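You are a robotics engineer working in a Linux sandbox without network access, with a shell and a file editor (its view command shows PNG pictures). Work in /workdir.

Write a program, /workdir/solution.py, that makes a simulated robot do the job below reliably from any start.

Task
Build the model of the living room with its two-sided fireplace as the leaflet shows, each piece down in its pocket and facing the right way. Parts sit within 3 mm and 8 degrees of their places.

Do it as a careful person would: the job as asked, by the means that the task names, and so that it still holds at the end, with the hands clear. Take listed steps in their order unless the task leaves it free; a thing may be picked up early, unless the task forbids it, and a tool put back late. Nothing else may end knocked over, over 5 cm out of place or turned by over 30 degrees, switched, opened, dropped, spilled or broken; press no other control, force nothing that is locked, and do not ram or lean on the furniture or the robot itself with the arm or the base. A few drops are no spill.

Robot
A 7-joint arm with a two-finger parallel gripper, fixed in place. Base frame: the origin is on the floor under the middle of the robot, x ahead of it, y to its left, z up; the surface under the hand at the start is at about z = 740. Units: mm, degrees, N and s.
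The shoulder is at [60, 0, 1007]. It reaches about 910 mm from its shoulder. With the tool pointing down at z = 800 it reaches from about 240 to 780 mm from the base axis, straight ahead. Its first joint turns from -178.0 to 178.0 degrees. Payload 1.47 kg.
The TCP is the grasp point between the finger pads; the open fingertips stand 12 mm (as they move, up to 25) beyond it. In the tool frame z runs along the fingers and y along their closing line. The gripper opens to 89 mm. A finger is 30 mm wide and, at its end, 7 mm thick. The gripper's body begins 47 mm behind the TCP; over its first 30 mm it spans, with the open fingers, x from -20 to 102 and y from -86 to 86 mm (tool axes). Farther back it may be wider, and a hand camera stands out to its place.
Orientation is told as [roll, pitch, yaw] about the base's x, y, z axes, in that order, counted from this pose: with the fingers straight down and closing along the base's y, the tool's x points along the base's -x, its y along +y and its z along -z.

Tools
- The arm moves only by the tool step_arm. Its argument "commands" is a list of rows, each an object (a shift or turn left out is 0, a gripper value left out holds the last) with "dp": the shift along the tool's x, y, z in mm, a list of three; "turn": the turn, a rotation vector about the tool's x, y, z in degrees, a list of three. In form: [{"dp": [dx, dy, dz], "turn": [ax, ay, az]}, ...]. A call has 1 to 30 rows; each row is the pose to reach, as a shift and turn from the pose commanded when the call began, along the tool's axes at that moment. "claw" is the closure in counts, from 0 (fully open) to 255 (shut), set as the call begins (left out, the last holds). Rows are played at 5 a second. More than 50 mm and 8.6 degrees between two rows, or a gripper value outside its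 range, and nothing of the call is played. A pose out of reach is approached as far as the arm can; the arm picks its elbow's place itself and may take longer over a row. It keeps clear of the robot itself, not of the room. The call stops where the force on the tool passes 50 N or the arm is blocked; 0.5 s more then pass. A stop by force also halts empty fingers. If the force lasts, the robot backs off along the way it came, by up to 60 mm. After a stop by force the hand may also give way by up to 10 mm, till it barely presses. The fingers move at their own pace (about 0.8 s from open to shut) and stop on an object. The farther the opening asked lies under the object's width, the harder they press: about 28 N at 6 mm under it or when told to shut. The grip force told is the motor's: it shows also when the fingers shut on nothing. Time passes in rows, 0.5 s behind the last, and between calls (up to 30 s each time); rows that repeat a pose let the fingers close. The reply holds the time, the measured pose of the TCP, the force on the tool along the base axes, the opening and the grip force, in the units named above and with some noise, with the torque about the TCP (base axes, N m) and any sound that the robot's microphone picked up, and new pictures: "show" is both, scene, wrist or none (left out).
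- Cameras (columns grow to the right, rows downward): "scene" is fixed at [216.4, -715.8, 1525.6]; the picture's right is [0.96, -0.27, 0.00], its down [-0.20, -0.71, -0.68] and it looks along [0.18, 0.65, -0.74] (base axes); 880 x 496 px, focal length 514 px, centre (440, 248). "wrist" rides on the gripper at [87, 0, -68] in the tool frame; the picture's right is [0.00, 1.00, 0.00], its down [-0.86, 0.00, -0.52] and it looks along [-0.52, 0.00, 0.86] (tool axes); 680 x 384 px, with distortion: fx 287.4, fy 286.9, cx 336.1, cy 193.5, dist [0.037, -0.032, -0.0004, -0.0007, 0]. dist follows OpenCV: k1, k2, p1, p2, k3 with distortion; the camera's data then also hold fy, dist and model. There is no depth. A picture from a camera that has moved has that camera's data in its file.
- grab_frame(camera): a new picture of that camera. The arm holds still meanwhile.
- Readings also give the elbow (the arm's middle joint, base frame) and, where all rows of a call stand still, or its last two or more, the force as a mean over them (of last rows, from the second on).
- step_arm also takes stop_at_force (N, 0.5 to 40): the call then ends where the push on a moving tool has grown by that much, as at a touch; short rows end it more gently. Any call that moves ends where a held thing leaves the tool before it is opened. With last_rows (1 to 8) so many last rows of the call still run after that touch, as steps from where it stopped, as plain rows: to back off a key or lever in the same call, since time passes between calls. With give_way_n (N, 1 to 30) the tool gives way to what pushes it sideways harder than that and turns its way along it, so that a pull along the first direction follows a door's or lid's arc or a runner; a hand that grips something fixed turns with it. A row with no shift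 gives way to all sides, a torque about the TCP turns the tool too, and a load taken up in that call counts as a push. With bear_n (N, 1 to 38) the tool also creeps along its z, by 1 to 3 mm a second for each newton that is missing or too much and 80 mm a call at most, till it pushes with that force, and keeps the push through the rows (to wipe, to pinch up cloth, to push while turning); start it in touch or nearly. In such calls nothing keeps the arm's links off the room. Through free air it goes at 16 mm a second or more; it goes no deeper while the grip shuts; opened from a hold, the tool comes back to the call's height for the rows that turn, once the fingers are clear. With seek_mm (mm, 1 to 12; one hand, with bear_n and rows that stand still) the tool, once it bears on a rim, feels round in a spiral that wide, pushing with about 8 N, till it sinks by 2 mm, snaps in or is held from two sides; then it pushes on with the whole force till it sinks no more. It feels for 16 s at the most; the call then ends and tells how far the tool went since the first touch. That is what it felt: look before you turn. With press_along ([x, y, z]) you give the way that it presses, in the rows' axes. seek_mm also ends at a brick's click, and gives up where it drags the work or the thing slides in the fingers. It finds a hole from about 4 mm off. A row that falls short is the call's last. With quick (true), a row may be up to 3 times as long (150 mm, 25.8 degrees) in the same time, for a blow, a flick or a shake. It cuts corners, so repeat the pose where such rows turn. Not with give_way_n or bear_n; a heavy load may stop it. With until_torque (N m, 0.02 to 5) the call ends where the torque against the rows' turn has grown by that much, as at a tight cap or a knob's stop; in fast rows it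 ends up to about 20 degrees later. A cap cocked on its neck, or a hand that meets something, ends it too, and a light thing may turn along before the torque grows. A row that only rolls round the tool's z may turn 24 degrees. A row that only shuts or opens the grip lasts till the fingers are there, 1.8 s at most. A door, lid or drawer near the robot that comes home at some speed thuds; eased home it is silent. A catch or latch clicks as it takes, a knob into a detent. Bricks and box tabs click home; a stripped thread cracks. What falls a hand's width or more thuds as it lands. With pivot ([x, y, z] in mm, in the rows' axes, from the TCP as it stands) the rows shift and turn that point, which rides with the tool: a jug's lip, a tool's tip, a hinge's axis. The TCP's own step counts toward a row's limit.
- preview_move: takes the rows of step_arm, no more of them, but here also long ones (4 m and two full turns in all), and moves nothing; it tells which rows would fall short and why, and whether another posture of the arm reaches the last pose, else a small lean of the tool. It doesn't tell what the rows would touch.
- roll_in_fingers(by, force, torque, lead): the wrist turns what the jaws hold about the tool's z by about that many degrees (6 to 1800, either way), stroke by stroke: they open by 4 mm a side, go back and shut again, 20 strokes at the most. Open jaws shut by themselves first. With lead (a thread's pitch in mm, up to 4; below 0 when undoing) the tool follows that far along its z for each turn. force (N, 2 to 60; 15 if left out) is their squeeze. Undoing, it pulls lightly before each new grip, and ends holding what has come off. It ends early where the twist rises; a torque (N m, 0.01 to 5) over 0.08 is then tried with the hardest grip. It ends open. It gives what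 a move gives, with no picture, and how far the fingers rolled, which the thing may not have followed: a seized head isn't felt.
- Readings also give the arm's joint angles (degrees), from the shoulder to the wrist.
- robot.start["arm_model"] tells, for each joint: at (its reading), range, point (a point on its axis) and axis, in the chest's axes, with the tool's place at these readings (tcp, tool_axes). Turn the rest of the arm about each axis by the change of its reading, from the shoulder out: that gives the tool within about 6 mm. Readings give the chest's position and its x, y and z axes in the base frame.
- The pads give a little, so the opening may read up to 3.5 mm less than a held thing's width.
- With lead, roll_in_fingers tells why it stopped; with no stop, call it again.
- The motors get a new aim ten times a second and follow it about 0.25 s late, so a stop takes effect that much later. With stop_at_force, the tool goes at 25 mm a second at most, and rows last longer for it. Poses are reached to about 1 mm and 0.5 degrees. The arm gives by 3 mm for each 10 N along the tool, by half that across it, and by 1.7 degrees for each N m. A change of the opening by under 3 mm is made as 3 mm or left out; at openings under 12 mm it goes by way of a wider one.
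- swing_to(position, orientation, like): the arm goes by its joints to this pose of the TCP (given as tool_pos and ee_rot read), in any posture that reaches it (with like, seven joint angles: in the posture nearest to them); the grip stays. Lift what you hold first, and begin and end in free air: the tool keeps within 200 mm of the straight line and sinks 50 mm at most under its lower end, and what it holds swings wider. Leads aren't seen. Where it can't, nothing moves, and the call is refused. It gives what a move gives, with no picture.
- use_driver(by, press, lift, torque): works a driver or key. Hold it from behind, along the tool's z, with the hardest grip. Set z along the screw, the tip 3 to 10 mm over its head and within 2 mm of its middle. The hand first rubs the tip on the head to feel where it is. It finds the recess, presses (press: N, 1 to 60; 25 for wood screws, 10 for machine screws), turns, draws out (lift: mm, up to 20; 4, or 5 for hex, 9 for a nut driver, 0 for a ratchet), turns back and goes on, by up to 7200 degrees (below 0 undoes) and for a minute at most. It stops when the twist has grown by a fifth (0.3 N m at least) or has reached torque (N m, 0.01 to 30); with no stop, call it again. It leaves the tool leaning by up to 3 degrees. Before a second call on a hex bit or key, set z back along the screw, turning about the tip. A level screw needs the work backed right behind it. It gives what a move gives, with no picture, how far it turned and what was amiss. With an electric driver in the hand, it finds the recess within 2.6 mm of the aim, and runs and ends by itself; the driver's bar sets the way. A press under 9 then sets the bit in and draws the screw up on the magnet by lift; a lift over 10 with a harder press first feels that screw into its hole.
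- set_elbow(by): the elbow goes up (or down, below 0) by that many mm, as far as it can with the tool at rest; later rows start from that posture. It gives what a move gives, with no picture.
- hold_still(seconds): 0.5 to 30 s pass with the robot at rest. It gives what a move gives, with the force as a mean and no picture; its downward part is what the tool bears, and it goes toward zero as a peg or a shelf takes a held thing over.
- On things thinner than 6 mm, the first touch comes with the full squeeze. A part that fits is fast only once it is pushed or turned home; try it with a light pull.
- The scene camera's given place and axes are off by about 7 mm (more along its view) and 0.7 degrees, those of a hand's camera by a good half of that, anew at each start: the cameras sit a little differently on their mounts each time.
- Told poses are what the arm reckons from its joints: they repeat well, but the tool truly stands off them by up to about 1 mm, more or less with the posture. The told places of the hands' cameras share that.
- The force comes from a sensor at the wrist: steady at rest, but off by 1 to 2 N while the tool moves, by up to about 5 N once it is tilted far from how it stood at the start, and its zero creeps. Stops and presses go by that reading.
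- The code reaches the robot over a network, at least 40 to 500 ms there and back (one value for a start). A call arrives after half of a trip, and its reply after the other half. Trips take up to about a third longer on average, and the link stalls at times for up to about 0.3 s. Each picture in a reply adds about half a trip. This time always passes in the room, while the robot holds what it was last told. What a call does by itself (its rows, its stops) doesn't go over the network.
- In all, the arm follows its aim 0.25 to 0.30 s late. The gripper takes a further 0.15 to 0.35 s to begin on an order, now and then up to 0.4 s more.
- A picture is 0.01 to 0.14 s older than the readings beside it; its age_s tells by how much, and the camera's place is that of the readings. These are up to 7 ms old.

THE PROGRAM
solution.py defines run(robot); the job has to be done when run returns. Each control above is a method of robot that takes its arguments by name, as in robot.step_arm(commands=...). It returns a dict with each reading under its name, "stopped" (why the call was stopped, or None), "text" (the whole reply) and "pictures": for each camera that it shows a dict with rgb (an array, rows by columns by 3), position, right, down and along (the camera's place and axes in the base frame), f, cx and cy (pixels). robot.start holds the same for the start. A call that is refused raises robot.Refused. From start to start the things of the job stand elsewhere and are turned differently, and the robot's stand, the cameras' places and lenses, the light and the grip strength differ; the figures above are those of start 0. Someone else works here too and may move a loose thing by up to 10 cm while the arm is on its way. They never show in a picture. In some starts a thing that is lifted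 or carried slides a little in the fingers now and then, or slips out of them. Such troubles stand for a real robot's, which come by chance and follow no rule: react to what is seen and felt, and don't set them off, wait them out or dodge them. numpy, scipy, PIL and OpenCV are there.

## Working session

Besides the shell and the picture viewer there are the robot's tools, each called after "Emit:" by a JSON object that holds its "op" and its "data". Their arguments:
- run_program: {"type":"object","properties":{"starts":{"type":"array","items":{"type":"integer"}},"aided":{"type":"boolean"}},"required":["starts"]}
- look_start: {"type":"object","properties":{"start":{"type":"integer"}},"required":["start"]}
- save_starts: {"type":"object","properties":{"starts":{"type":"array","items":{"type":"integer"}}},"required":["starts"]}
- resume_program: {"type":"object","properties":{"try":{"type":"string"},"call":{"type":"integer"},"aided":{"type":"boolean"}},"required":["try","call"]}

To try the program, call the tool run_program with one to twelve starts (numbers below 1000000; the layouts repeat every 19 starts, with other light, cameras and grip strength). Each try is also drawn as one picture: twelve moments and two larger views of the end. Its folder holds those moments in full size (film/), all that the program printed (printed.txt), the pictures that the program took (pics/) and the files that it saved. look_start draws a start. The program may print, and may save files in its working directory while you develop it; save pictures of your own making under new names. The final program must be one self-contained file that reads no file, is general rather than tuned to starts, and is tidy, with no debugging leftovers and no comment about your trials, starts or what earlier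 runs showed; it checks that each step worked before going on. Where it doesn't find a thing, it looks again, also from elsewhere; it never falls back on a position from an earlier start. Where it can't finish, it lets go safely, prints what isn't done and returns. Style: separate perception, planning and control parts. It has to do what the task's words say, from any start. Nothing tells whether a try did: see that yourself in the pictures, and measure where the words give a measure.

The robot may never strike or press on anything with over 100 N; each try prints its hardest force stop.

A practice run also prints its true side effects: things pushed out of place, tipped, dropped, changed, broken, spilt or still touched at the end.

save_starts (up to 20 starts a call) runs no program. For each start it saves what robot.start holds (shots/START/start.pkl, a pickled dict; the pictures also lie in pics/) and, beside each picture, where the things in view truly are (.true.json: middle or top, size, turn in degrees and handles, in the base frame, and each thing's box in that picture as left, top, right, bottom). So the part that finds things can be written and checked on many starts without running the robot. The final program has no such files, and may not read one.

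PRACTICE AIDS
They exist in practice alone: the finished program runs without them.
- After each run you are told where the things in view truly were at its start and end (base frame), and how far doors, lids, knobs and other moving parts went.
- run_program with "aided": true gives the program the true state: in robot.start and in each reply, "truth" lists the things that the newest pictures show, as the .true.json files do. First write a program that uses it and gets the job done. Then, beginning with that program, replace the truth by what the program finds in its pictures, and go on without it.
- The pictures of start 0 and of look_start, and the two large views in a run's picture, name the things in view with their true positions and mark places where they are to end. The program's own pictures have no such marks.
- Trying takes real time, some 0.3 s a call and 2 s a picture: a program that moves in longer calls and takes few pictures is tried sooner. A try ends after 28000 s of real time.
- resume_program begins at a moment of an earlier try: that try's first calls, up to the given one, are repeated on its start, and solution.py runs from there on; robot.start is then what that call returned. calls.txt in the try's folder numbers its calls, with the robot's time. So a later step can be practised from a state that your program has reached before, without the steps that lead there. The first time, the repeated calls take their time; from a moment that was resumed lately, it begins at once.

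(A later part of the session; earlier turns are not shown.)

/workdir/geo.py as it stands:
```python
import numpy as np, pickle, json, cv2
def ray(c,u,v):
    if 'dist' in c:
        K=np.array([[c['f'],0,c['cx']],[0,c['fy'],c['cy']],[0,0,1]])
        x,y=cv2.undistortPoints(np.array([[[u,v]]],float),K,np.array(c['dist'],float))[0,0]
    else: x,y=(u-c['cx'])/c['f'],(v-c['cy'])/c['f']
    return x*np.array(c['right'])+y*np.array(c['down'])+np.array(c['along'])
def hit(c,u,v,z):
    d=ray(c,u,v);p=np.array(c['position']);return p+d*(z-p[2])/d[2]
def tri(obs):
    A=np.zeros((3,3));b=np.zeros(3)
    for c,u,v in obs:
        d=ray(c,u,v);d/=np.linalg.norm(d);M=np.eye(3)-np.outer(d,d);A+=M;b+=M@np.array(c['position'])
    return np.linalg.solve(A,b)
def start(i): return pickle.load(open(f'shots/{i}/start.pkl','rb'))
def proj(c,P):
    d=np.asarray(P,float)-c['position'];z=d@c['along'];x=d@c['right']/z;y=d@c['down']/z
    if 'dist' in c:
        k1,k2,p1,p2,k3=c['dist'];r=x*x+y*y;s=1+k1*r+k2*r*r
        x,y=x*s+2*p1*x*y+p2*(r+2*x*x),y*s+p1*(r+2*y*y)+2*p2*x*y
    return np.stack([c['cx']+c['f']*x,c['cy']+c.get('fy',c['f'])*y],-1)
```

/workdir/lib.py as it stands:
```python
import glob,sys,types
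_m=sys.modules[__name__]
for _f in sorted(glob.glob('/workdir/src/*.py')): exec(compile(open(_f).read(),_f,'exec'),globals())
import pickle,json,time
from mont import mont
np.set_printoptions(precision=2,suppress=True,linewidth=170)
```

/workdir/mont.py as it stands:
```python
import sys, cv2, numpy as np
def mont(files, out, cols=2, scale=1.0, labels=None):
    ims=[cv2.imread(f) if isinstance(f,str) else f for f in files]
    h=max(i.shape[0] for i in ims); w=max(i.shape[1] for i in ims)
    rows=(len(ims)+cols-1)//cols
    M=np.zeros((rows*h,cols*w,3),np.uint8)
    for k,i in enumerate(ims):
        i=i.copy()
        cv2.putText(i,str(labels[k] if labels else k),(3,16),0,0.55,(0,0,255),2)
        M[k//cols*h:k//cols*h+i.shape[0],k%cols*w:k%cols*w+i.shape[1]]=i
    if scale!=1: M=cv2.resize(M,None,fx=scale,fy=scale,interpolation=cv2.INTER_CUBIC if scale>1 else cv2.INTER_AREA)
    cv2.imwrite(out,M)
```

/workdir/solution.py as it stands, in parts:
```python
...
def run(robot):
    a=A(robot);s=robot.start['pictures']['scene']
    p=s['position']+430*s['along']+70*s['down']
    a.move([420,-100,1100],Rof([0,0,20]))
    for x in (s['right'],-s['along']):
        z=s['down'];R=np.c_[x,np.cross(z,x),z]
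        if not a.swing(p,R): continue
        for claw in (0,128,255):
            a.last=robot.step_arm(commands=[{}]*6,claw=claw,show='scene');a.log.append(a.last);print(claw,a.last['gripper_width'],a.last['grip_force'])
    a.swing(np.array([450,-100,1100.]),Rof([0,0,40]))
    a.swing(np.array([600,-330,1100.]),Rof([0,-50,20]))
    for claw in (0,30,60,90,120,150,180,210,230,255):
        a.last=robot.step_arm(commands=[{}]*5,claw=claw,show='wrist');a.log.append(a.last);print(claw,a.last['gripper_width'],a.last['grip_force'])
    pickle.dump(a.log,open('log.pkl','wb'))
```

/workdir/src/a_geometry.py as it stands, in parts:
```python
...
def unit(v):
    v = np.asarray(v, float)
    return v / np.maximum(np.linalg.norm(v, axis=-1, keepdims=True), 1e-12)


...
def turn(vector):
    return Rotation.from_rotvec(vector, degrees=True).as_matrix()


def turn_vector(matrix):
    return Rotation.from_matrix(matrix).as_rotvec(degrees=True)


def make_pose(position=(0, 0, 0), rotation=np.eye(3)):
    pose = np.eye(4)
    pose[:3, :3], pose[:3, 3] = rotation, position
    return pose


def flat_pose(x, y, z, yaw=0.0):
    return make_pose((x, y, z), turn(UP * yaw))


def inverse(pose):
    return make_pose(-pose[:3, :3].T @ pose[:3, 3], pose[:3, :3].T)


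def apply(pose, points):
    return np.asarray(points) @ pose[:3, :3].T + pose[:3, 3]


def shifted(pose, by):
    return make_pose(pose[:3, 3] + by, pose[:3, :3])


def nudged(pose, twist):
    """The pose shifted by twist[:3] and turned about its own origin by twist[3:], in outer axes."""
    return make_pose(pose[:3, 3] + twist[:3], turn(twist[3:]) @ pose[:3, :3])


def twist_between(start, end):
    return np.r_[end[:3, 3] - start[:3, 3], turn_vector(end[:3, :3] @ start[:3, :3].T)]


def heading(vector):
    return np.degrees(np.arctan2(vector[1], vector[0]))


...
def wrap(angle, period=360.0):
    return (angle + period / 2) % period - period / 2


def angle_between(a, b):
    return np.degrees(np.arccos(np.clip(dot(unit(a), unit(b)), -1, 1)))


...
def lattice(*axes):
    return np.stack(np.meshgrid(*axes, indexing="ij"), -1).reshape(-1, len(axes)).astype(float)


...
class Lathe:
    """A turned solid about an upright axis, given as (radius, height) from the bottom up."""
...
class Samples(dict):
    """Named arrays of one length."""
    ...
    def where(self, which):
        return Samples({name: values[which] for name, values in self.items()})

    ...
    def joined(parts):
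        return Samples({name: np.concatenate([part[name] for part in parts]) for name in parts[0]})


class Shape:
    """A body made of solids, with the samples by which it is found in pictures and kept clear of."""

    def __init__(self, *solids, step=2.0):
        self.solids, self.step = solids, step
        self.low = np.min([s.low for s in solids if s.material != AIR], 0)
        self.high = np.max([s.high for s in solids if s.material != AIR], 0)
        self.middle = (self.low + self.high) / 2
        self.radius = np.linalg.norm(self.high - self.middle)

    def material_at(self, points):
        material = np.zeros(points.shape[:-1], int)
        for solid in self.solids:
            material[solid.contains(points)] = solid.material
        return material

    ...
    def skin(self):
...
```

View /workdir/v/a.png

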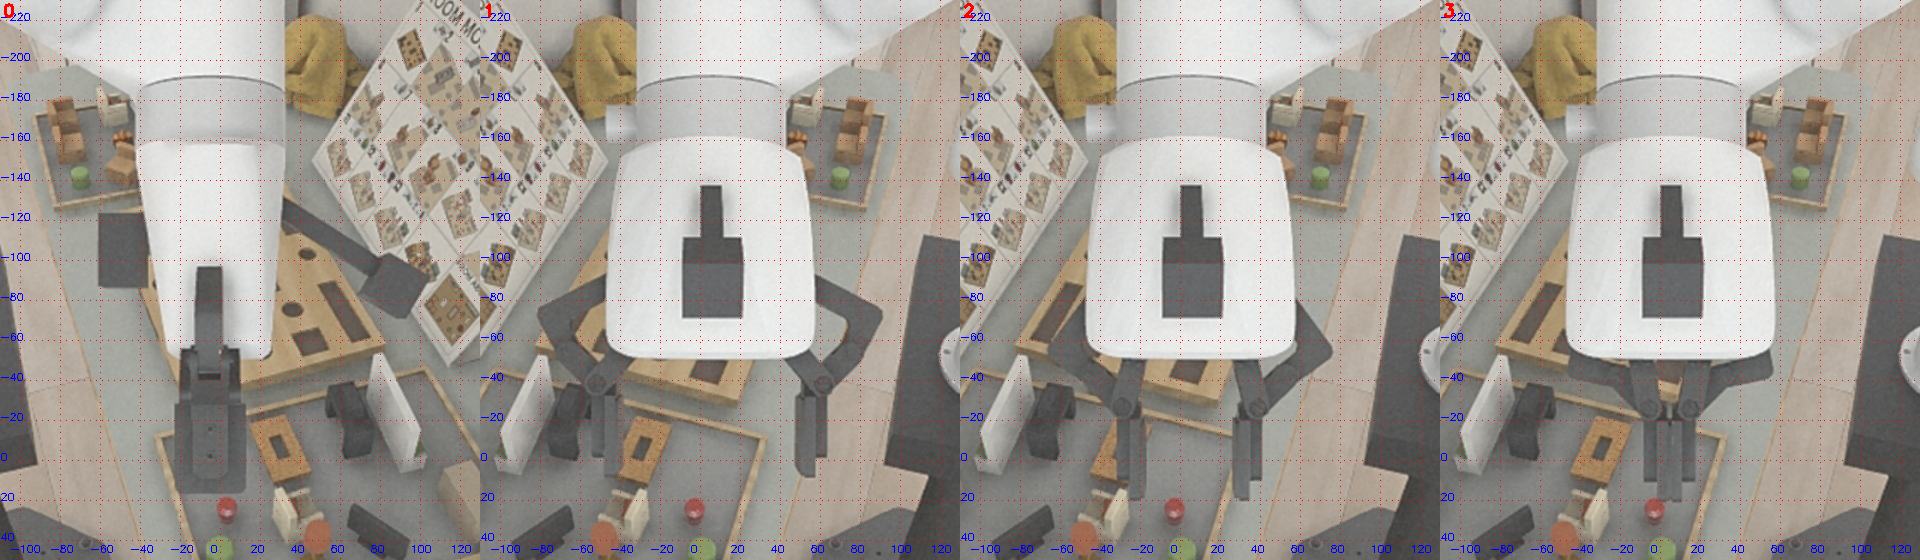

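View /workdir/v/b.png

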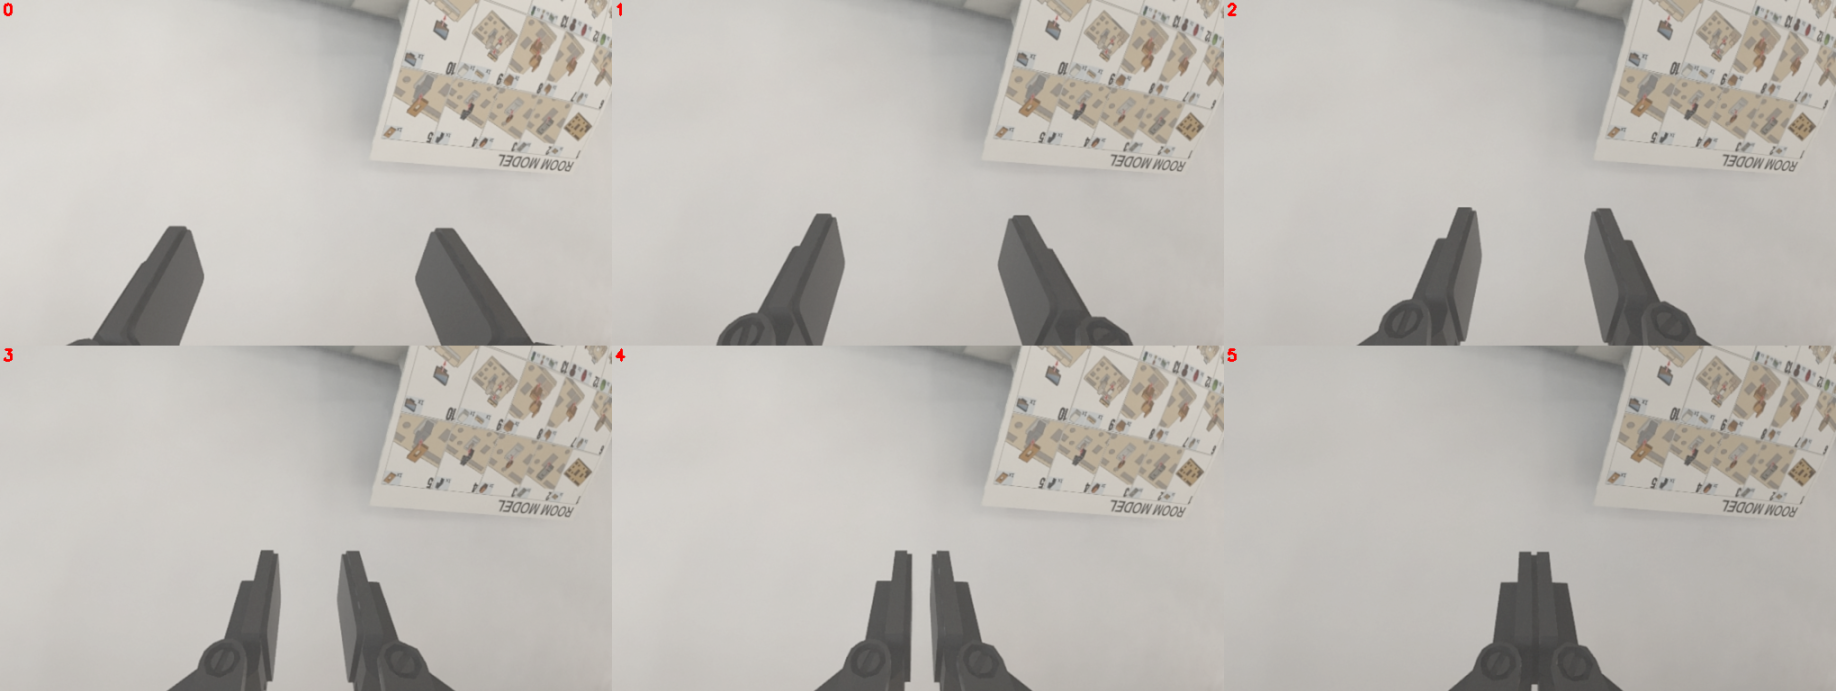

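```bash
cd /workdir; cat >> src/b_kit.py <<'E'
PLATE_SIZE = np.array([340.0, 250.0, 20.0])
POCKET_DEPTH = 5.0

# The pockets' middles and sizes, with x to the right and y upward as in the leaflet's view from above.
POCKETS = [((25, 0), (45, 85)), ((-138, -93), (43, 43)), ((-138, -46), (43, 43)), ((-91, -93), (43, 43)),
           ((-98, 98), (105, 27)), ((-66, -12), (37, 53)), ((138, 42), (39, 37)), ((138, -80), (39, 37)),
           ((104, 100), (105, 27)), ((82, 42), (28,)), ((82, -80), (28,)), ((132, -19), (29,)),
           ((-14, -96), (27,)), ((-4, 98), (25,))]


def pocket(material, middle, size, low, high):
    if len(size) == 1:
        return Lathe(material, [(size[0] / 2, low), (size[0] / 2, high)], middle)
    return Box(material, *[(m - s / 2, m + s / 2) for m, s in zip(middle, size)], (low, high))


PLATE = Shape(Box(WOOD, *PLATE_SIZE[:2], (-PLATE_SIZE[2], 0)),
              Box(POCKET, *(PLATE_SIZE[:2] - 8), (-POCKET_DEPTH - 2, -POCKET_DEPTH)),
              *[pocket(AIR, middle, size, -POCKET_DEPTH, 0) for middle, size in POCKETS], step=3.0)


E
cat > src/c_robot.py <<'E'
# ======================================================================================
# The robot's body: hand outline and arm kinematics
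# ======================================================================================

FULL_OPENING = 88.8
HAND_DOWN = np.diag([-1.0, 1.0, -1.0])


def tool_pose(reading):
    return make_pose(reading["tool_pos"], Rotation.from_euler("xyz", reading["ee_rot"], degrees=True).as_matrix() @ HAND_DOWN)


def tip_length(opening):
    """How far the fingertips stand beyond the TCP; their links swing them forward as they close."""
    return np.sqrt(55.0 ** 2 - (opening / 2 - 8.9) ** 2) - 30.0


def finger_blocks(opening):
    """Both fingers and their links as boxes in the tool frame: rows of (low corner, high corner)."""
    # Half width, thickness from the pad's face outward, and the span back from the tip.
    sections = [(15.5, 0, 7, 0, 42), (11, 7, 12.5, 9, 42), (14, 0, 17, 38, 56), (14, -5, 12, 56, 75),
                (7, 17, 30, 47, 85), (7, 30, 44, 58, 90)]
    tip, blocks = tip_length(opening), []
    for (half, inner, outer, near, far), side in itertools.product(sections, (1, -1)):
        y = sorted(side * (opening / 2 + np.array([inner, outer])))
        blocks.append([(-half, y[0], tip - far), (half, y[1], tip - near)])
    return np.array(blocks)


BODY_BLOCKS = np.array([[(-30, -53, -90), (30, 53, -47)], [(-58, -53, -150), (38, 53, -80)],
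                        [(72, -17, -100), (110, 17, -62)], [(30, -8, -135), (90, 8, -85)],
                        [(-45, -55, -195), (45, 55, -150)]], float)


def hand_blocks(opening):
    return np.concatenate([finger_blocks(opening), BODY_BLOCKS])


def block_distances(blocks, points):
    """The distance of each point (rows) from each box (columns), below zero inside."""
    outside = np.maximum(blocks[:, 0] - points[:, None], points[:, None] - blocks[:, 1])
    return np.linalg.norm(np.maximum(outside, 0), axis=-1) + np.minimum(outside.max(-1), 0)


class Kinematics:
    """Forward and inverse kinematics, for many poses at a time."""

    def __init__(self, start):
        model, chest = start["arm_model"], np.array(start["chest position"])
        self.reference = np.array(model["at"])
        self.limits = np.array(model["range"]) + [6, -6]
        self.limits[3, 0] = 42  # short of the stretched elbow
        self.points, self.axes = np.array(model["point"]) + chest, unit(model["axis"])
        self.home = make_pose(np.array(model["tcp"]) + chest, tool_pose(start)[:3, :3])
        self.shoulder = self.points[1]

    def forward(self, joints):
        """The tool poses, and each joint's point and axis, for rows of joint angles."""
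        chain, points, axes = np.tile(np.eye(4), (len(joints), 1, 1)), [], []
        for point, axis, angle in zip(self.points, self.axes, np.radians(joints - self.reference).T):
            points.append(chain[:, :3, :3] @ point + chain[:, :3, 3])
            axes.append(chain[:, :3, :3] @ axis)
            cross = np.cross(np.eye(3), axis)
            link = np.tile(np.eye(4), (len(joints), 1, 1))
            link[:, :3, :3] += np.sin(angle)[:, None, None] * cross + (1 - np.cos(angle))[:, None, None] * cross @ cross
            link[:, :3, 3] = point - link[:, :3, :3] @ point
            chain = chain @ link
        return chain @ self.home, np.stack(points, 1), np.stack(axes, 1)

    def solve(self, poses):
        """Joint angles with the elbow up for the poses, and which of the poses they reach."""
        poses = np.array(poses)
        bearing = heading((poses[:, :3, 3] - self.shoulder).T)
        joints = np.tile([0.0, 15, 0, 95, 0, 65, 0], (len(poses), 1))
        joints[:, 0] = bearing
        joints[:, 6] = wrap(bearing - np.array([split_turn(pose[:3, :3])[0] for pose in poses]) + 180)
        for _ in range(22):
            reached, points, axes = self.forward(joints)
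            error = np.c_[(poses - reached)[:, :3, 3] / 300,
                          np.radians(turn_vector(poses[:, :3, :3] @ reached[:, :3, :3].transpose(0, 2, 1)))]
            jacobian = np.concatenate([np.cross(axes, reached[:, None, :3, 3] - points) / 300, axes], 2)
            jacobian[:, 2] = 0
            step = np.linalg.solve(jacobian @ jacobian.transpose(0, 2, 1) + 3e-4 * np.eye(7), jacobian @ error[..., None])
            step = np.degrees(step[..., 0])
            joints += step * np.minimum(1, 25 / np.maximum(np.abs(step).max(1, keepdims=True), 1e-9))
            joints[:, 6] = wrap(joints[:, 6])
            joints[:, :6] = np.clip(joints[:, :6], *self.limits[:6].T)
        return joints, (np.linalg.norm(error, axis=1) < 2e-3) & (np.abs(joints[:, 6]) < self.limits[6, 1])


def lean_of(rotation):
    """The shortest turn that takes the hand from straight down to where it points."""
    axis = np.cross(-UP, rotation[:, 2])
    return unit(axis) * angle_between(-UP, rotation[:, 2])


def split_turn(rotation):
    """The hand's orientation as a yaw about the vertical, followed by a lean."""
    lean = lean_of(rotation)
    return heading(-(turn(-lean) @ rotation)[:, 0]), lean


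def hand_turn(yaw, lean=(0, 0, 0)):
    return turn(lean) @ turn(UP * yaw) @ HAND_DOWN


E
cat > src/d_vision.py <<'E'
# ======================================================================================
# Perception: pictures, edge fitting, the plate and the camera's mount
# ======================================================================================


@dataclass(eq=False)
class Body:
    """A shape at a pose."""

    shape: Shape
    pose: np.ndarray

    @property
    def middle(self):
        return apply(self.pose, self.shape.middle)

    @property
    def points(self):
        return apply(self.pose, np.vstack([self.shape.skin.point, self.shape.edges.point]))

    def hides(self, points, eye):
        local = inverse(self.pose)
        return self.shape.hides(apply(local, points), apply(local, eye))


def told_camera(picture):
    left, _, right = np.linalg.svd(np.c_[picture["right"], picture["down"], picture["along"]])
    return make_pose(picture["position"], left @ right)


def sample(image, pixels, interpolation=cv2.INTER_LINEAR):
    """The image's values at an array of pixel places."""
    flat = np.asarray(pixels, np.float32).reshape(-1, 2)
    padded = np.resize(flat, (len(flat) // 512 + 1, 512, 2))
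    values = cv2.remap(image, padded, None, interpolation, borderMode=cv2.BORDER_REPLICATE)
    return values.reshape(-1, *image.shape[2:])[:len(flat)].reshape(*pixels.shape[:-1], *image.shape[2:])


class View:
    """A picture with its camera; for the hand's camera also the hand as it stood."""

    def __init__(self, reading, camera="wrist", mount=np.eye(4)):
        picture = reading["pictures"][camera]
        self.image = cv2.GaussianBlur(np.asarray(picture["rgb"], np.float32), (0, 0), 0.6)
        self.size = np.array(self.image.shape[1::-1])
        self.focal = np.array([picture["f"], picture.get("fy", picture["f"])])
        self.centre = np.array([picture["cx"], picture["cy"]])
        self.distortion = picture.get("dist", np.zeros(5))
        self.told = told_camera(picture)
        self.pose = self.told @ mount
        self.tool = tool_pose(reading)
        self.fingers = finger_blocks(reading["gripper_width"]) if camera == "wrist" else None

    @property
    def eye(self):
        return self.pose[:3, 3]

    def project(self, points):
        """Pixel places; points behind or far beside the camera land outside the picture."""
        local = (points - self.eye) @ self.pose[:3, :3]
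        depth = np.maximum(local[..., 2], 1e-3)
        x, y = np.clip(local[..., 0] / depth, -1.6, 1.6), np.clip(local[..., 1] / depth, -1.1, 1.1)
        k1, k2, p1, p2, k3 = self.distortion
        square = x * x + y * y
        scale = 1 + square * (k1 + square * (k2 + square * k3))
        return self.centre + self.focal * np.stack([x * scale + 2 * p1 * x * y + p2 * (square + 2 * x * x),
                                                    y * scale + 2 * p2 * x * y + p1 * (square + 2 * y * y)], -1)

    def scale_at(self, points):
        """Pixels to the millimetre."""
        return self.focal[0] / np.maximum((points - self.eye) @ self.pose[:3, 2], 1)

    def frames(self, pixels, border=3):
        return np.all((pixels > border) & (pixels < self.size - 1 - border), -1)

    @cached_property
    def open_mask(self):
        """1 where the picture shows the room, 0 at the fingers and the border."""
        mask = np.zeros(self.image.shape[:2], np.uint8)
        mask[2:-2, 2:-2] = 1
        for block in [] if self.fingers is None else self.fingers[:6]:
            corners = self.project(apply(self.tool, lattice(*(block + [[-1.5], [1.5]]).T)))
            cv2.fillConvexPoly(mask, cv2.convexHull(corners.round().astype(np.int32)), 0)
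        return mask

    def behind_fingers(self, points):
        local = inverse(self.tool)
        points, eye = apply(local, points)[:, None], apply(local, self.eye)
        rays = eye - points + 1e-9
        a, b = (self.fingers[:, 0] - 1.2 - points) / rays, (self.fingers[:, 1] + 1.2 - points) / rays
        return (np.maximum(np.minimum(a, b).max(-1), 0) < np.minimum(np.maximum(a, b).min(-1), 1)).any(1)

    def shows(self, points, others=()):
        """Which points are in the picture and hidden neither by the fingers nor by the other bodies."""
        pixels = self.project(points)
        shown = self.frames(pixels)
        doubtful = shown & (sample(self.open_mask, pixels, cv2.INTER_NEAREST) == 0)
        if doubtful.any() and self.fingers is not None:
            shown[doubtful] = ~self.behind_fingers(points[doubtful])
        if shown.any():
            middle = points[shown].mean(0)
            ray, extent = unit(self.eye - middle), np.linalg.norm(points[shown] - middle, axis=1).max()
            for body in others:
                if np.linalg.norm(np.cross(body.middle - middle, ray)) < extent + body.shape.radius:
                    shown[shown] = ~body.hides(points[shown], self.eye)
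        return shown


def visible_contours(view, shape, pose, others):
    """The shape's contours that the view shows, each weighted by how sharply it can be placed."""
    contours = shape.contours(apply(inverse(pose), view.eye))
    contours = contours.where(view.shows(apply(pose, contours.point + 0.3 * contours.outward), others))
    points = apply(pose, contours.point)
    across = unit(np.cross(contours.along @ pose[:3, :3].T, points - view.eye))
    face_widths = np.abs(dot(contours.spans @ pose[:3, :3].T, across[:, None])) * view.scale_at(points)[:, None]
    crowding = np.clip(np.where(contours.facing, face_widths, np.inf).min(1) / 4.5, 0.3, 1) ** 2
    two_coloured = contours.materials[:, 0] != contours.materials[:, 1]
    weight = np.select([contours.rim, two_coloured, contours.bend > 0], [1.0, 0.5, 0.4], 0.1)
    shadowed = points[:, 2] < apply(pose, shape.edges.point)[:, 2].min() + 1
    foreshortening = np.linalg.norm(np.cross(contours.along @ pose[:3, :3].T, unit(points - view.eye)), axis=1)
    contours["weight"] = weight * crowding * np.where(shadowed, 0.3, 1) * foreshortening
    return contours


def find_edges(view, contours, pose, reach):
    """For each contour point the nearby edge in the picture, as a plane that the point should lie in."""
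    points, along = apply(pose, contours.point), contours.along @ pose[:3, :3].T
    pixels = view.project(points)
    tangent = unit(view.project(points + 0.5 * along) - pixels)
    normal = tangent[:, ::-1] * [-1, 1]
    places = np.arange(-reach - 1, reach + 1.1, 0.5)
    line = pixels[:, None] + places[:, None] * normal[:, None]
    profile = sum(sample(view.image, line + side * tangent[:, None], cv2.INTER_CUBIC) for side in (-1.2, 0, 1.2)) / 3
    change = profile[:, 2:] - profile[:, :-2]
    slope = np.sqrt((change ** 2).mean(-1) + 3 * change.var(-1))
    before, here, after, places = slope[:, :-2], slope[:, 1:-1], slope[:, 2:], places[2:-2]
    merit = ((here >= before) & (here > after)) * here * np.exp(-0.5 * (places / (0.6 * reach)) ** 2)
    best = np.arange(len(points)), merit.argmax(1)
    offset = places[best[1]] + 0.25 * np.clip((before - after)[best] / ((before - 2 * here + after)[best] - 1e-6), -2, 2)
    strength = np.clip((here[best] - 1.5) / 7, 0, 1) * (merit[best] > 0)
    gradient = np.stack([dot(view.project(points + 0.5 * axis) - pixels, normal) * 2 for axis in np.eye(3)], 1)
    return Samples(point=contours.point, gradient=gradient, level=dot(gradient, points) + offset, offset=offset,
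                   strength=strength, expected=contours.weight, weight=contours.weight * strength)


def twist_rows(points, gradient, frame):
    """How the edge offsets change with a shift along and a turn about the frame's axes."""
    axes = frame[:3, :3]
    return np.c_[gradient @ axes, np.radians(np.cross(points - frame[:3, 3], gradient) @ axes)]


def moved_in(frame, twist, pose):
    return frame @ make_pose(twist[:3], turn(twist[3:])) @ inverse(frame) @ pose


def robust_weights(errors, scale):
    return 1 / (1 + (errors / scale) ** 2) ** 2


def fit_pose(shape, pose, views, others, freedom, reaches, frame=None):
    """The pose near the given one at which the shape's contours lie on the pictures' edges.

    freedom tells how far the pose may be off: along and about the axes of the frame, which by
    default is level and lies in the shape's middle.
    """
    frame = make_pose(apply(pose, shape.middle)) if frame is None else frame
    prior, start, twist, contours = np.diag(1 / np.square(freedom, dtype=float)), pose, np.zeros(6), None
    for count, reach in enumerate(reaches):
        if count % 2 == 0:
            contours = [(view, visible_contours(view, shape, pose, others)) for view in views]
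        found = [find_edges(view, seen, pose, reach) for view, seen in contours if seen.count]
        if not found:
            break
        edges = Samples.joined(found)
        rows, step = twist_rows(apply(pose, edges.point), edges.gradient, shifted(frame, frame[:3, :3] @ twist[:3])), np.zeros(6)
        for scale in reach * np.array([1.5, 0.8, 0.5, 0.35]):
            weighted = rows.T * edges.weight * robust_weights(edges.offset - rows @ step, scale)
            step = np.linalg.solve(weighted @ rows + prior, weighted @ edges.offset - prior @ twist)
        twist += step
        pose = moved_in(frame, twist, start)
    return pose


def edge_support(shape, pose, views, others):
    """The share of the shape's contours that lie on edges, and how much contour there is to see."""
    found, expected = 0.0, 1e-6
    for view in views:
        contours = visible_contours(view, shape, pose, others)
        if contours.count:
            edges = find_edges(view, contours, pose, 2.5)
            found += edges.weight @ np.exp(-0.5 * (edges.offset / 0.9) ** 2)
            expected += edges.expected.sum()
    return found / expected, expected


def search_plate(views, centre, extent, yaws, cell):
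    """The plate's pose within the extent round the centre, by its pattern of light wood and dark pockets."""
    half = round(240 / cell)
    axis = cell * np.arange(-round(extent / cell) - half, round(extent / cell) + half + 1)
    ground = lattice(axis, axis, [0]) + centre
    wood, votes = np.zeros(len(ground)), np.zeros(len(ground))
    for view in views:
        pixels = view.project(ground)
        shown = sample(view.open_mask, pixels, cv2.INTER_NEAREST)
        red, _, blue = sample(view.image, pixels).T
        wood += shown * np.clip(((red - blue) / (red + 60) - 0.2) * 12, -1, 1)
        votes += shown
    wood = (wood / np.maximum(votes, 1)).reshape(len(axis), -1).astype(np.float32)
    patch = lattice(*[cell * np.arange(-half, half + 1)] * 2, [-1])
    outside = (np.abs(patch[:, :2]) - PLATE_SIZE[:2] / 2).max(1)
    top = PLATE.material_at(patch) == WOOD
    pockets, surround = ~top & (outside < 0), (outside > 0) & (outside < 20)
    pattern = (top / top.sum() - 0.7 * pockets / pockets.sum() - 0.3 * surround / surround.sum()) / 2
    pattern = pattern.reshape(2 * half + 1, -1).astype(np.float32)
    found = []
    for yaw in yaws:
        turned = cv2.warpAffine(pattern, cv2.getRotationMatrix2D((half, half), float(yaw), 1), pattern.shape)
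        _, score, _, (column, row) = cv2.minMaxLoc(cv2.matchTemplate(wood, turned, cv2.TM_CCORR))
        found.append((score, centre[0] + axis[row + half], centre[1] + axis[column + half], yaw))
    score, x, y, yaw = max(found)
    return flat_pose(x, y, centre[2], yaw), score


def calibrate(views, plate):
    """The camera's true place on its mount and the plate's pose, from views of the bare plate."""
    measured = []
    for view in views:
        near = heading(plate[:3, 0]) + np.arange(-6, 6.1, 1.5)
        pose, _ = search_plate([view], plate[:3, 3], 50, near, 2.5)
        pose = fit_pose(PLATE, pose, [view], [], [20, 20, 20, 2, 2, 3], (12, 9, 6, 4, 3, 2))
        if edge_support(PLATE, pose, [view], [])[0] > 0.45:
            edges = find_edges(view, visible_contours(view, PLATE, pose, []), pose, 2)
            edges.update(level=edges.level - edges.gradient @ view.eye, gradient=edges.gradient @ view.pose[:3, :3])
            measured.append((view, edges))
    if len(measured) < 4:
        return None
    mount, prior = np.eye(4), np.diag(np.r_[np.full(6, 1e-3), 1e-4, 1e-4, 1e-3, 1, 1, 1e-3])
    for scale in (30, 10, 4, 2, 1, 1, 0.7, 0.7):
        rows, errors = [], []
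        for view, edges in measured:
            camera, points = view.told @ mount, apply(plate, edges.point)
            gradient = edges.gradient @ camera[:3, :3].T
            rows.append(np.c_[-twist_rows(points, gradient, camera), twist_rows(points, gradient, make_pose(plate[:3, 3]))])
            errors.append(edges.level - dot(gradient, points - camera[:3, 3]))
        rows, errors = np.vstack(rows), np.concatenate(errors)
        weighted = rows.T * np.concatenate([edges.weight for _, edges in measured]) * robust_weights(errors, scale)
        step = np.linalg.solve(weighted @ rows + prior, weighted @ errors)
        mount, plate = mount @ nudged(np.eye(4), step[:6]), nudged(plate, step[6:])
    return mount, plate


E
cat > t.py <<'E'
from lib import *
from geo import start
L=pickle.load(open('runs/004_start0/log.pkl','rb'))
t=time.time();V=[View(l) for l in L[:15]]
for sel in (range(15),(0,2,4,6,7,10),(1,3,5,8,11,13)):
    m,p=calibrate([V[i] for i in sel],flat_pose(455,36,760,-88));print(twist_between(np.eye(4),m),twist_between(np.eye(4),p),time.time()-t)
out=[];PL={}
for i in range(19):
    s=start(i);t=time.time();vs=[View(s,'scene'),View(s)]
    p,sc=search_plate(vs,np.array([450,0,760.]),520,np.arange(0,360,4),5)
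    p,sc2=search_plate(vs[:1],p[:3,3],30,heading(p[:3,0])+np.arange(-4,4,.5),2);PL[i]=p
    print(i,round(sc,2),round(sc2,2),p[:3,3],heading(p[:3,0]).round(1),'base in plate',inverse(p)[:2,3],round(time.time()-t,1))
    U,W=np.meshgrid(np.arange(-750,750,2.5),np.arange(450,-300,-2.5));out.append(sample(vs[0].image,vs[0].project(apply(p,np.stack([U,W,0*U-18],-1))))[:,:,::-1].astype(np.uint8))
    out[-1][::40,::4]=(0,0,255);out[-1][::4,20::40]=(0,0,255)
pickle.dump(PL,open('plates.pkl','wb'))
mont(out[:18],'v/a.png',3)
E
python3 t.py
```

```text
[-1.71  0.25 10.7  -0.54 -0.43 -0.34] [452.48  30.75 758.67  -0.01  -0.06 -86.96] 4.8531272411346436
[-1.53  0.16 10.37 -0.56 -0.45 -0.43] [452.42  30.85 759.01   0.01  -0.01 -86.86] 5.419316291809082
[-1.77  0.39 10.39 -0.53 -0.41 -0.32] [452.52  30.78 759.09  -0.03  -0.05 -86.97] 5.916154623031616
0 0.69 0.72 [450.  33. 760.] -87.0 base in plate [   9.4  -451.11] 0.2
1 0.58 0.71 [425. 351. 760.] -45.0 base in plate [ -52.33 -548.71] 0.2
2 0.37 0.49 [358. 361. 760.] -43.5 base in plate [ -11.19 -508.29] 0.2
3 0.47 0.57 [485. 385. 760.] -39.5 base in plate [-129.35 -605.57] 0.2
4 0.52 0.57 [396. 398. 760.] -44.0 base in plate [  -8.38 -561.38] 0.2
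5 0.57 0.55 [456. 264. 760.] -50.5 base in plate [ -86.34 -519.79] 0.2
6 0.54 0.57 [364. 424. 760.] -41.0 base in plate [   3.45 -558.8 ] 0.2
7 0.6 0.62 [311. 402. 760.] -38.5 base in plate [   6.86 -508.21] 0.2
8 0.56 0.7 [ 451. -123.  760.] -95.5 base in plate [ -79.21 -460.71] 0.2
9 0.58 0.58 [395. 304. 760.] -46.0 base in plate [ -55.71 -495.32] 0.2
10 0.45 0.52 [330. 358. 760.] -48.5 base in plate [  49.46 -484.37] 0.2
11 0.63 0.65 [468. -11. 760.] -87.5 base in plate [ -31.4  -467.07] 0.2
12 0.49 0.54 [452.  49. 760.] -90.5 base in plate [  52.94 -451.56] 0.2
13 0.53 0.67 [368. 408. 760.] -40.5 base in plate [ -14.85 -549.24] 0.2
14 0.63 0.54 [ 462. -100.  760.] -95.0 base in plate [ -59.35 -468.96] 0.2
15 0.33 0.44 [445. 330. 760.] -47.5 base in plate [ -57.34 -551.03] 0.2
16 0.67 0.67 [438.  21. 760.] -84.0 base in plate [ -24.9 -437.8] 0.2
17 0.59 0.69 [ 477. -102.  760.] -86.5 base in plate [-130.93 -469.88] 0.2
18 0.56 0.7 [479. 245. 760.] -50.0 base in plate [-120.21 -524.42] 0.2
```

View /workdir/v/a.png

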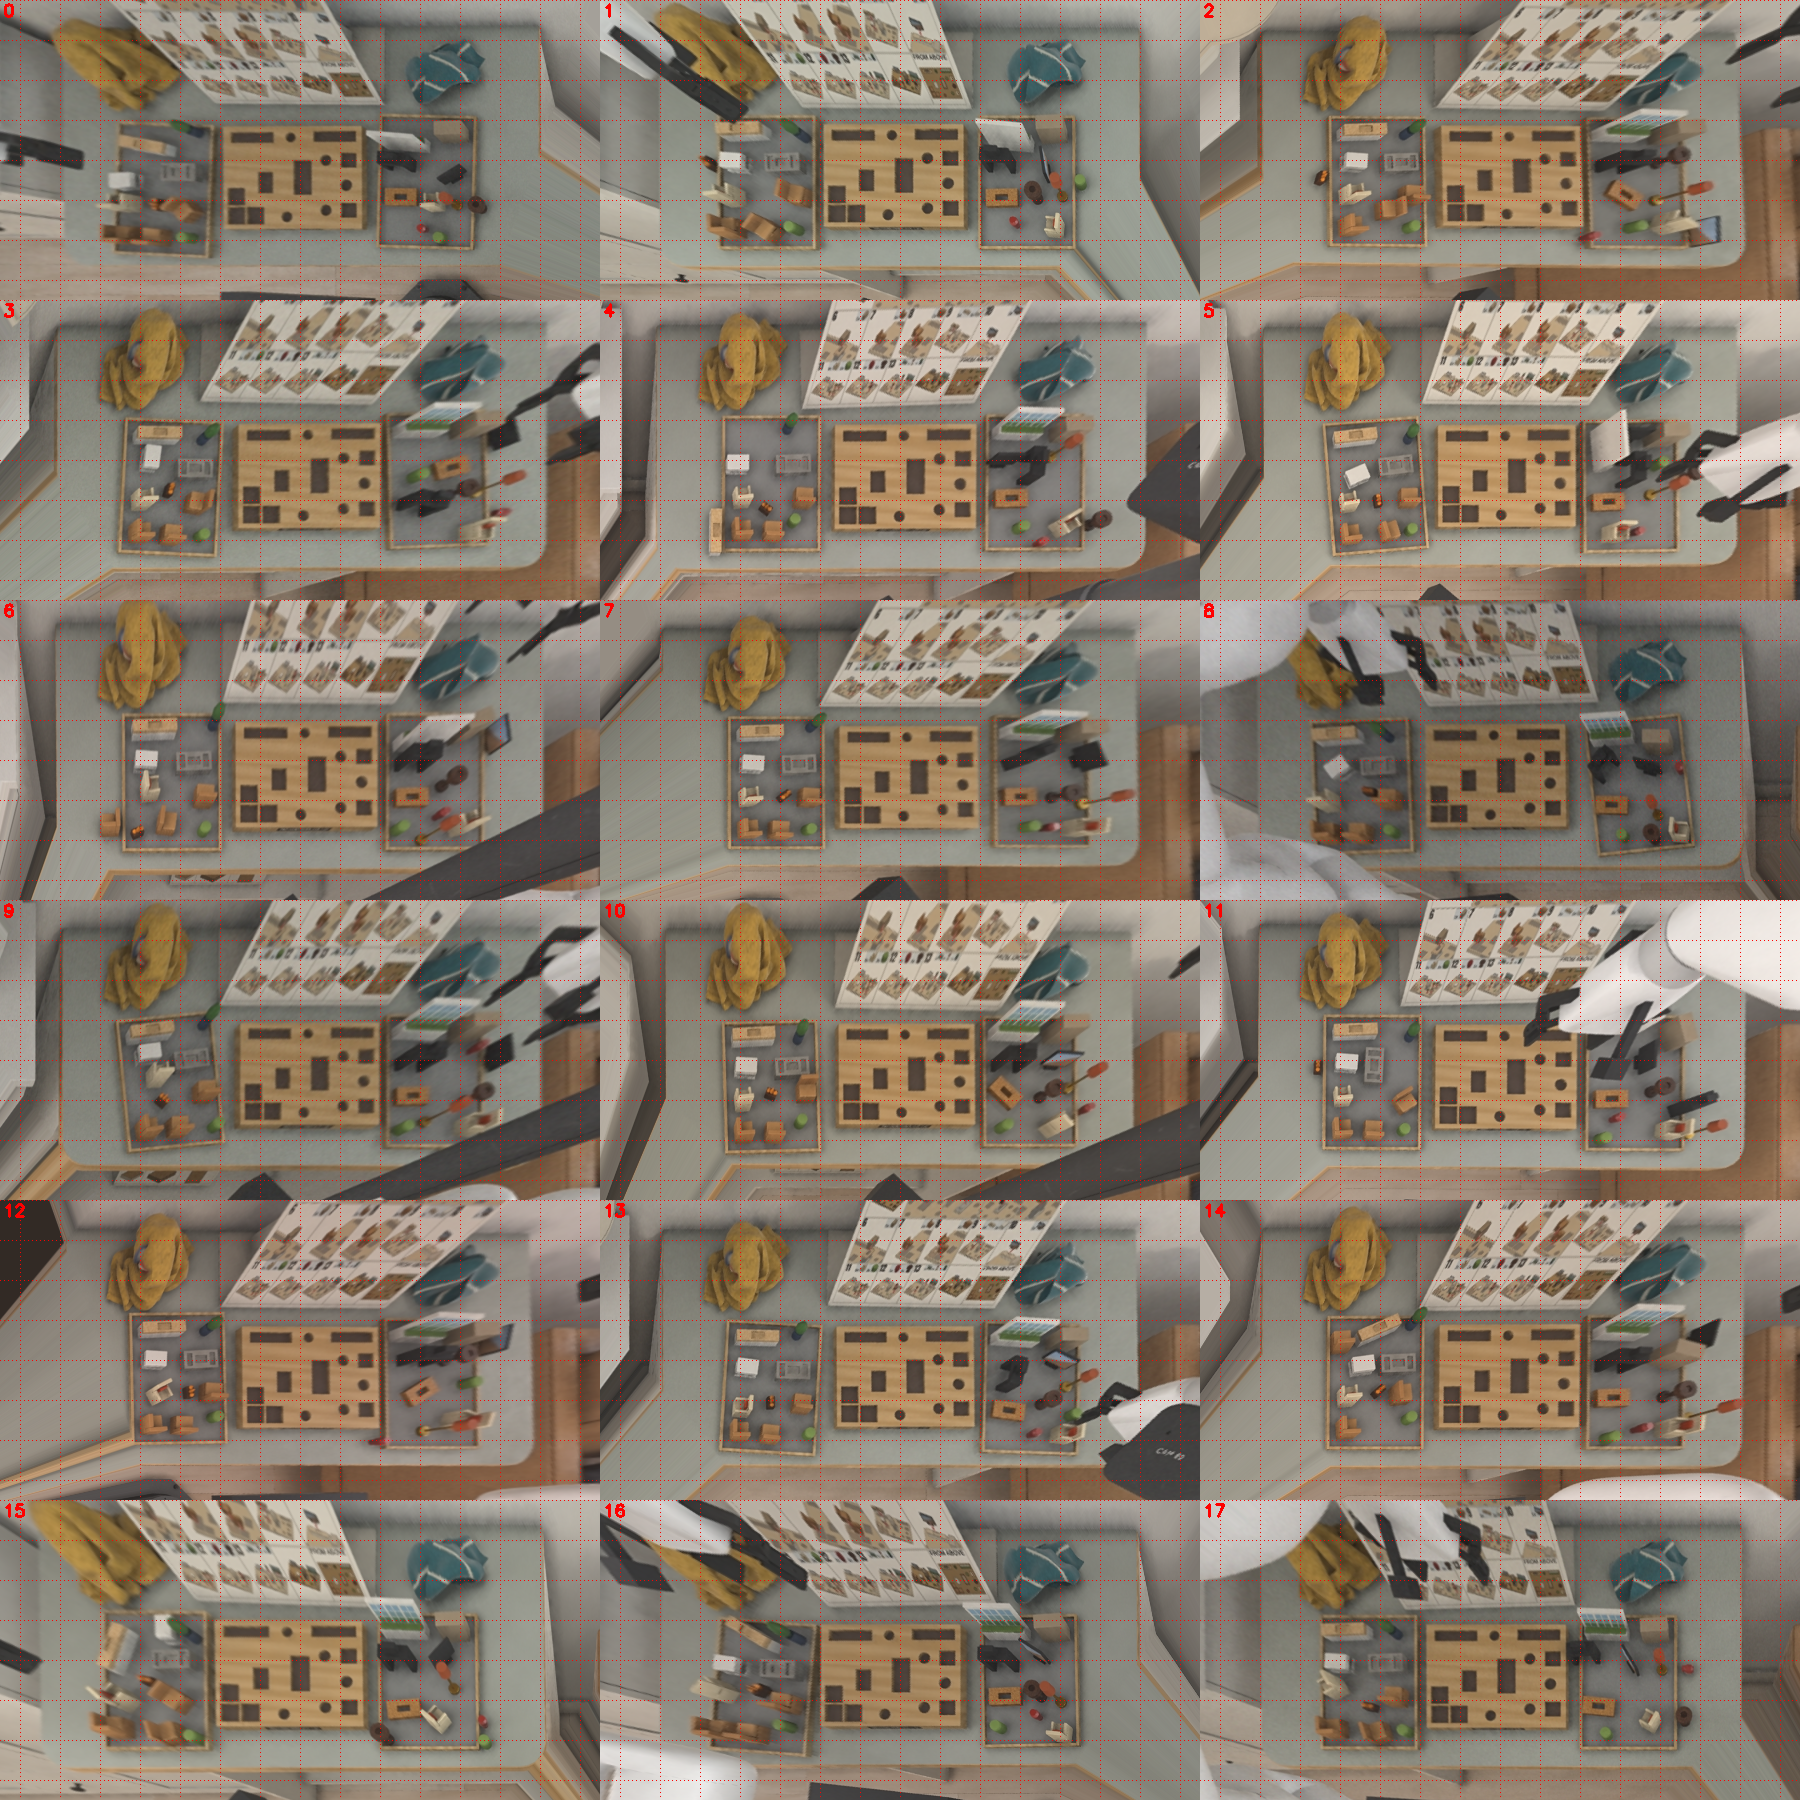

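```bash
cd /workdir && ls -la && wc -l src/*.py && cat lib.py
```

```text
total 88
drwxr-xr-x  8 agent agent 4096 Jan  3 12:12 .
drwxr-xr-x 22 root  root  4096 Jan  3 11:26 ..
-rw-r--r--  1 agent agent 2955 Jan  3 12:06 base0.py
-rw-r--r--  1 agent agent 2079 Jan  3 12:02 crops.py
-rw-r--r--  1 agent agent 5362 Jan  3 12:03 dimfit.py
-rw-r--r--  1 agent agent 1042 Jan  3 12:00 geo.py
-rw-r--r--  1 agent agent  244 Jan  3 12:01 he0.pkl
-rw-r--r--  1 agent agent 1525 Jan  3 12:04 items.pkl
-rw-r--r--  1 agent agent  255 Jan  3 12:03 lib.py
-rw-r--r--  1 agent agent  637 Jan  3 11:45 mont.py
drwxr-xr-x  2 agent agent 4096 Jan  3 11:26 pics
-rw-r--r--  1 agent agent 3625 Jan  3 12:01 platefit.py
-rw-r--r--  1 agent agent 3200 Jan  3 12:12 plates.pkl
drwxr-xr-x  7 agent agent 4096 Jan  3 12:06 runs
drwxr-xr-x 21 agent agent 4096 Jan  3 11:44 shots
-rw-r--r--  1 agent agent 3776 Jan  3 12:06 solution.py
drwxr-xr-x  2 agent agent 4096 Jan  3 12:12 src
drwxr-xr-x  3 agent agent 4096 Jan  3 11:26 start0
-rw-r--r--  1 agent agent 1018 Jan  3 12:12 t.py
drwxr-xr-x  2 agent agent 4096 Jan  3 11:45 v
  298 src/a_geometry.py
   61 src/b_kit.py
  106 src/c_robot.py
  251 src/d_vision.py
  716 total
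import glob,sys,types
_m=sys.modules[__name__]
for _f in sorted(glob.glob('/workdir/src/*.py')): exec(compile(open(_f).read(),_f,'exec'),globals())
import pickle,json,time
from mont import mont
np.set_printoptions(precision=2,suppress=True,linewidth=170)
```

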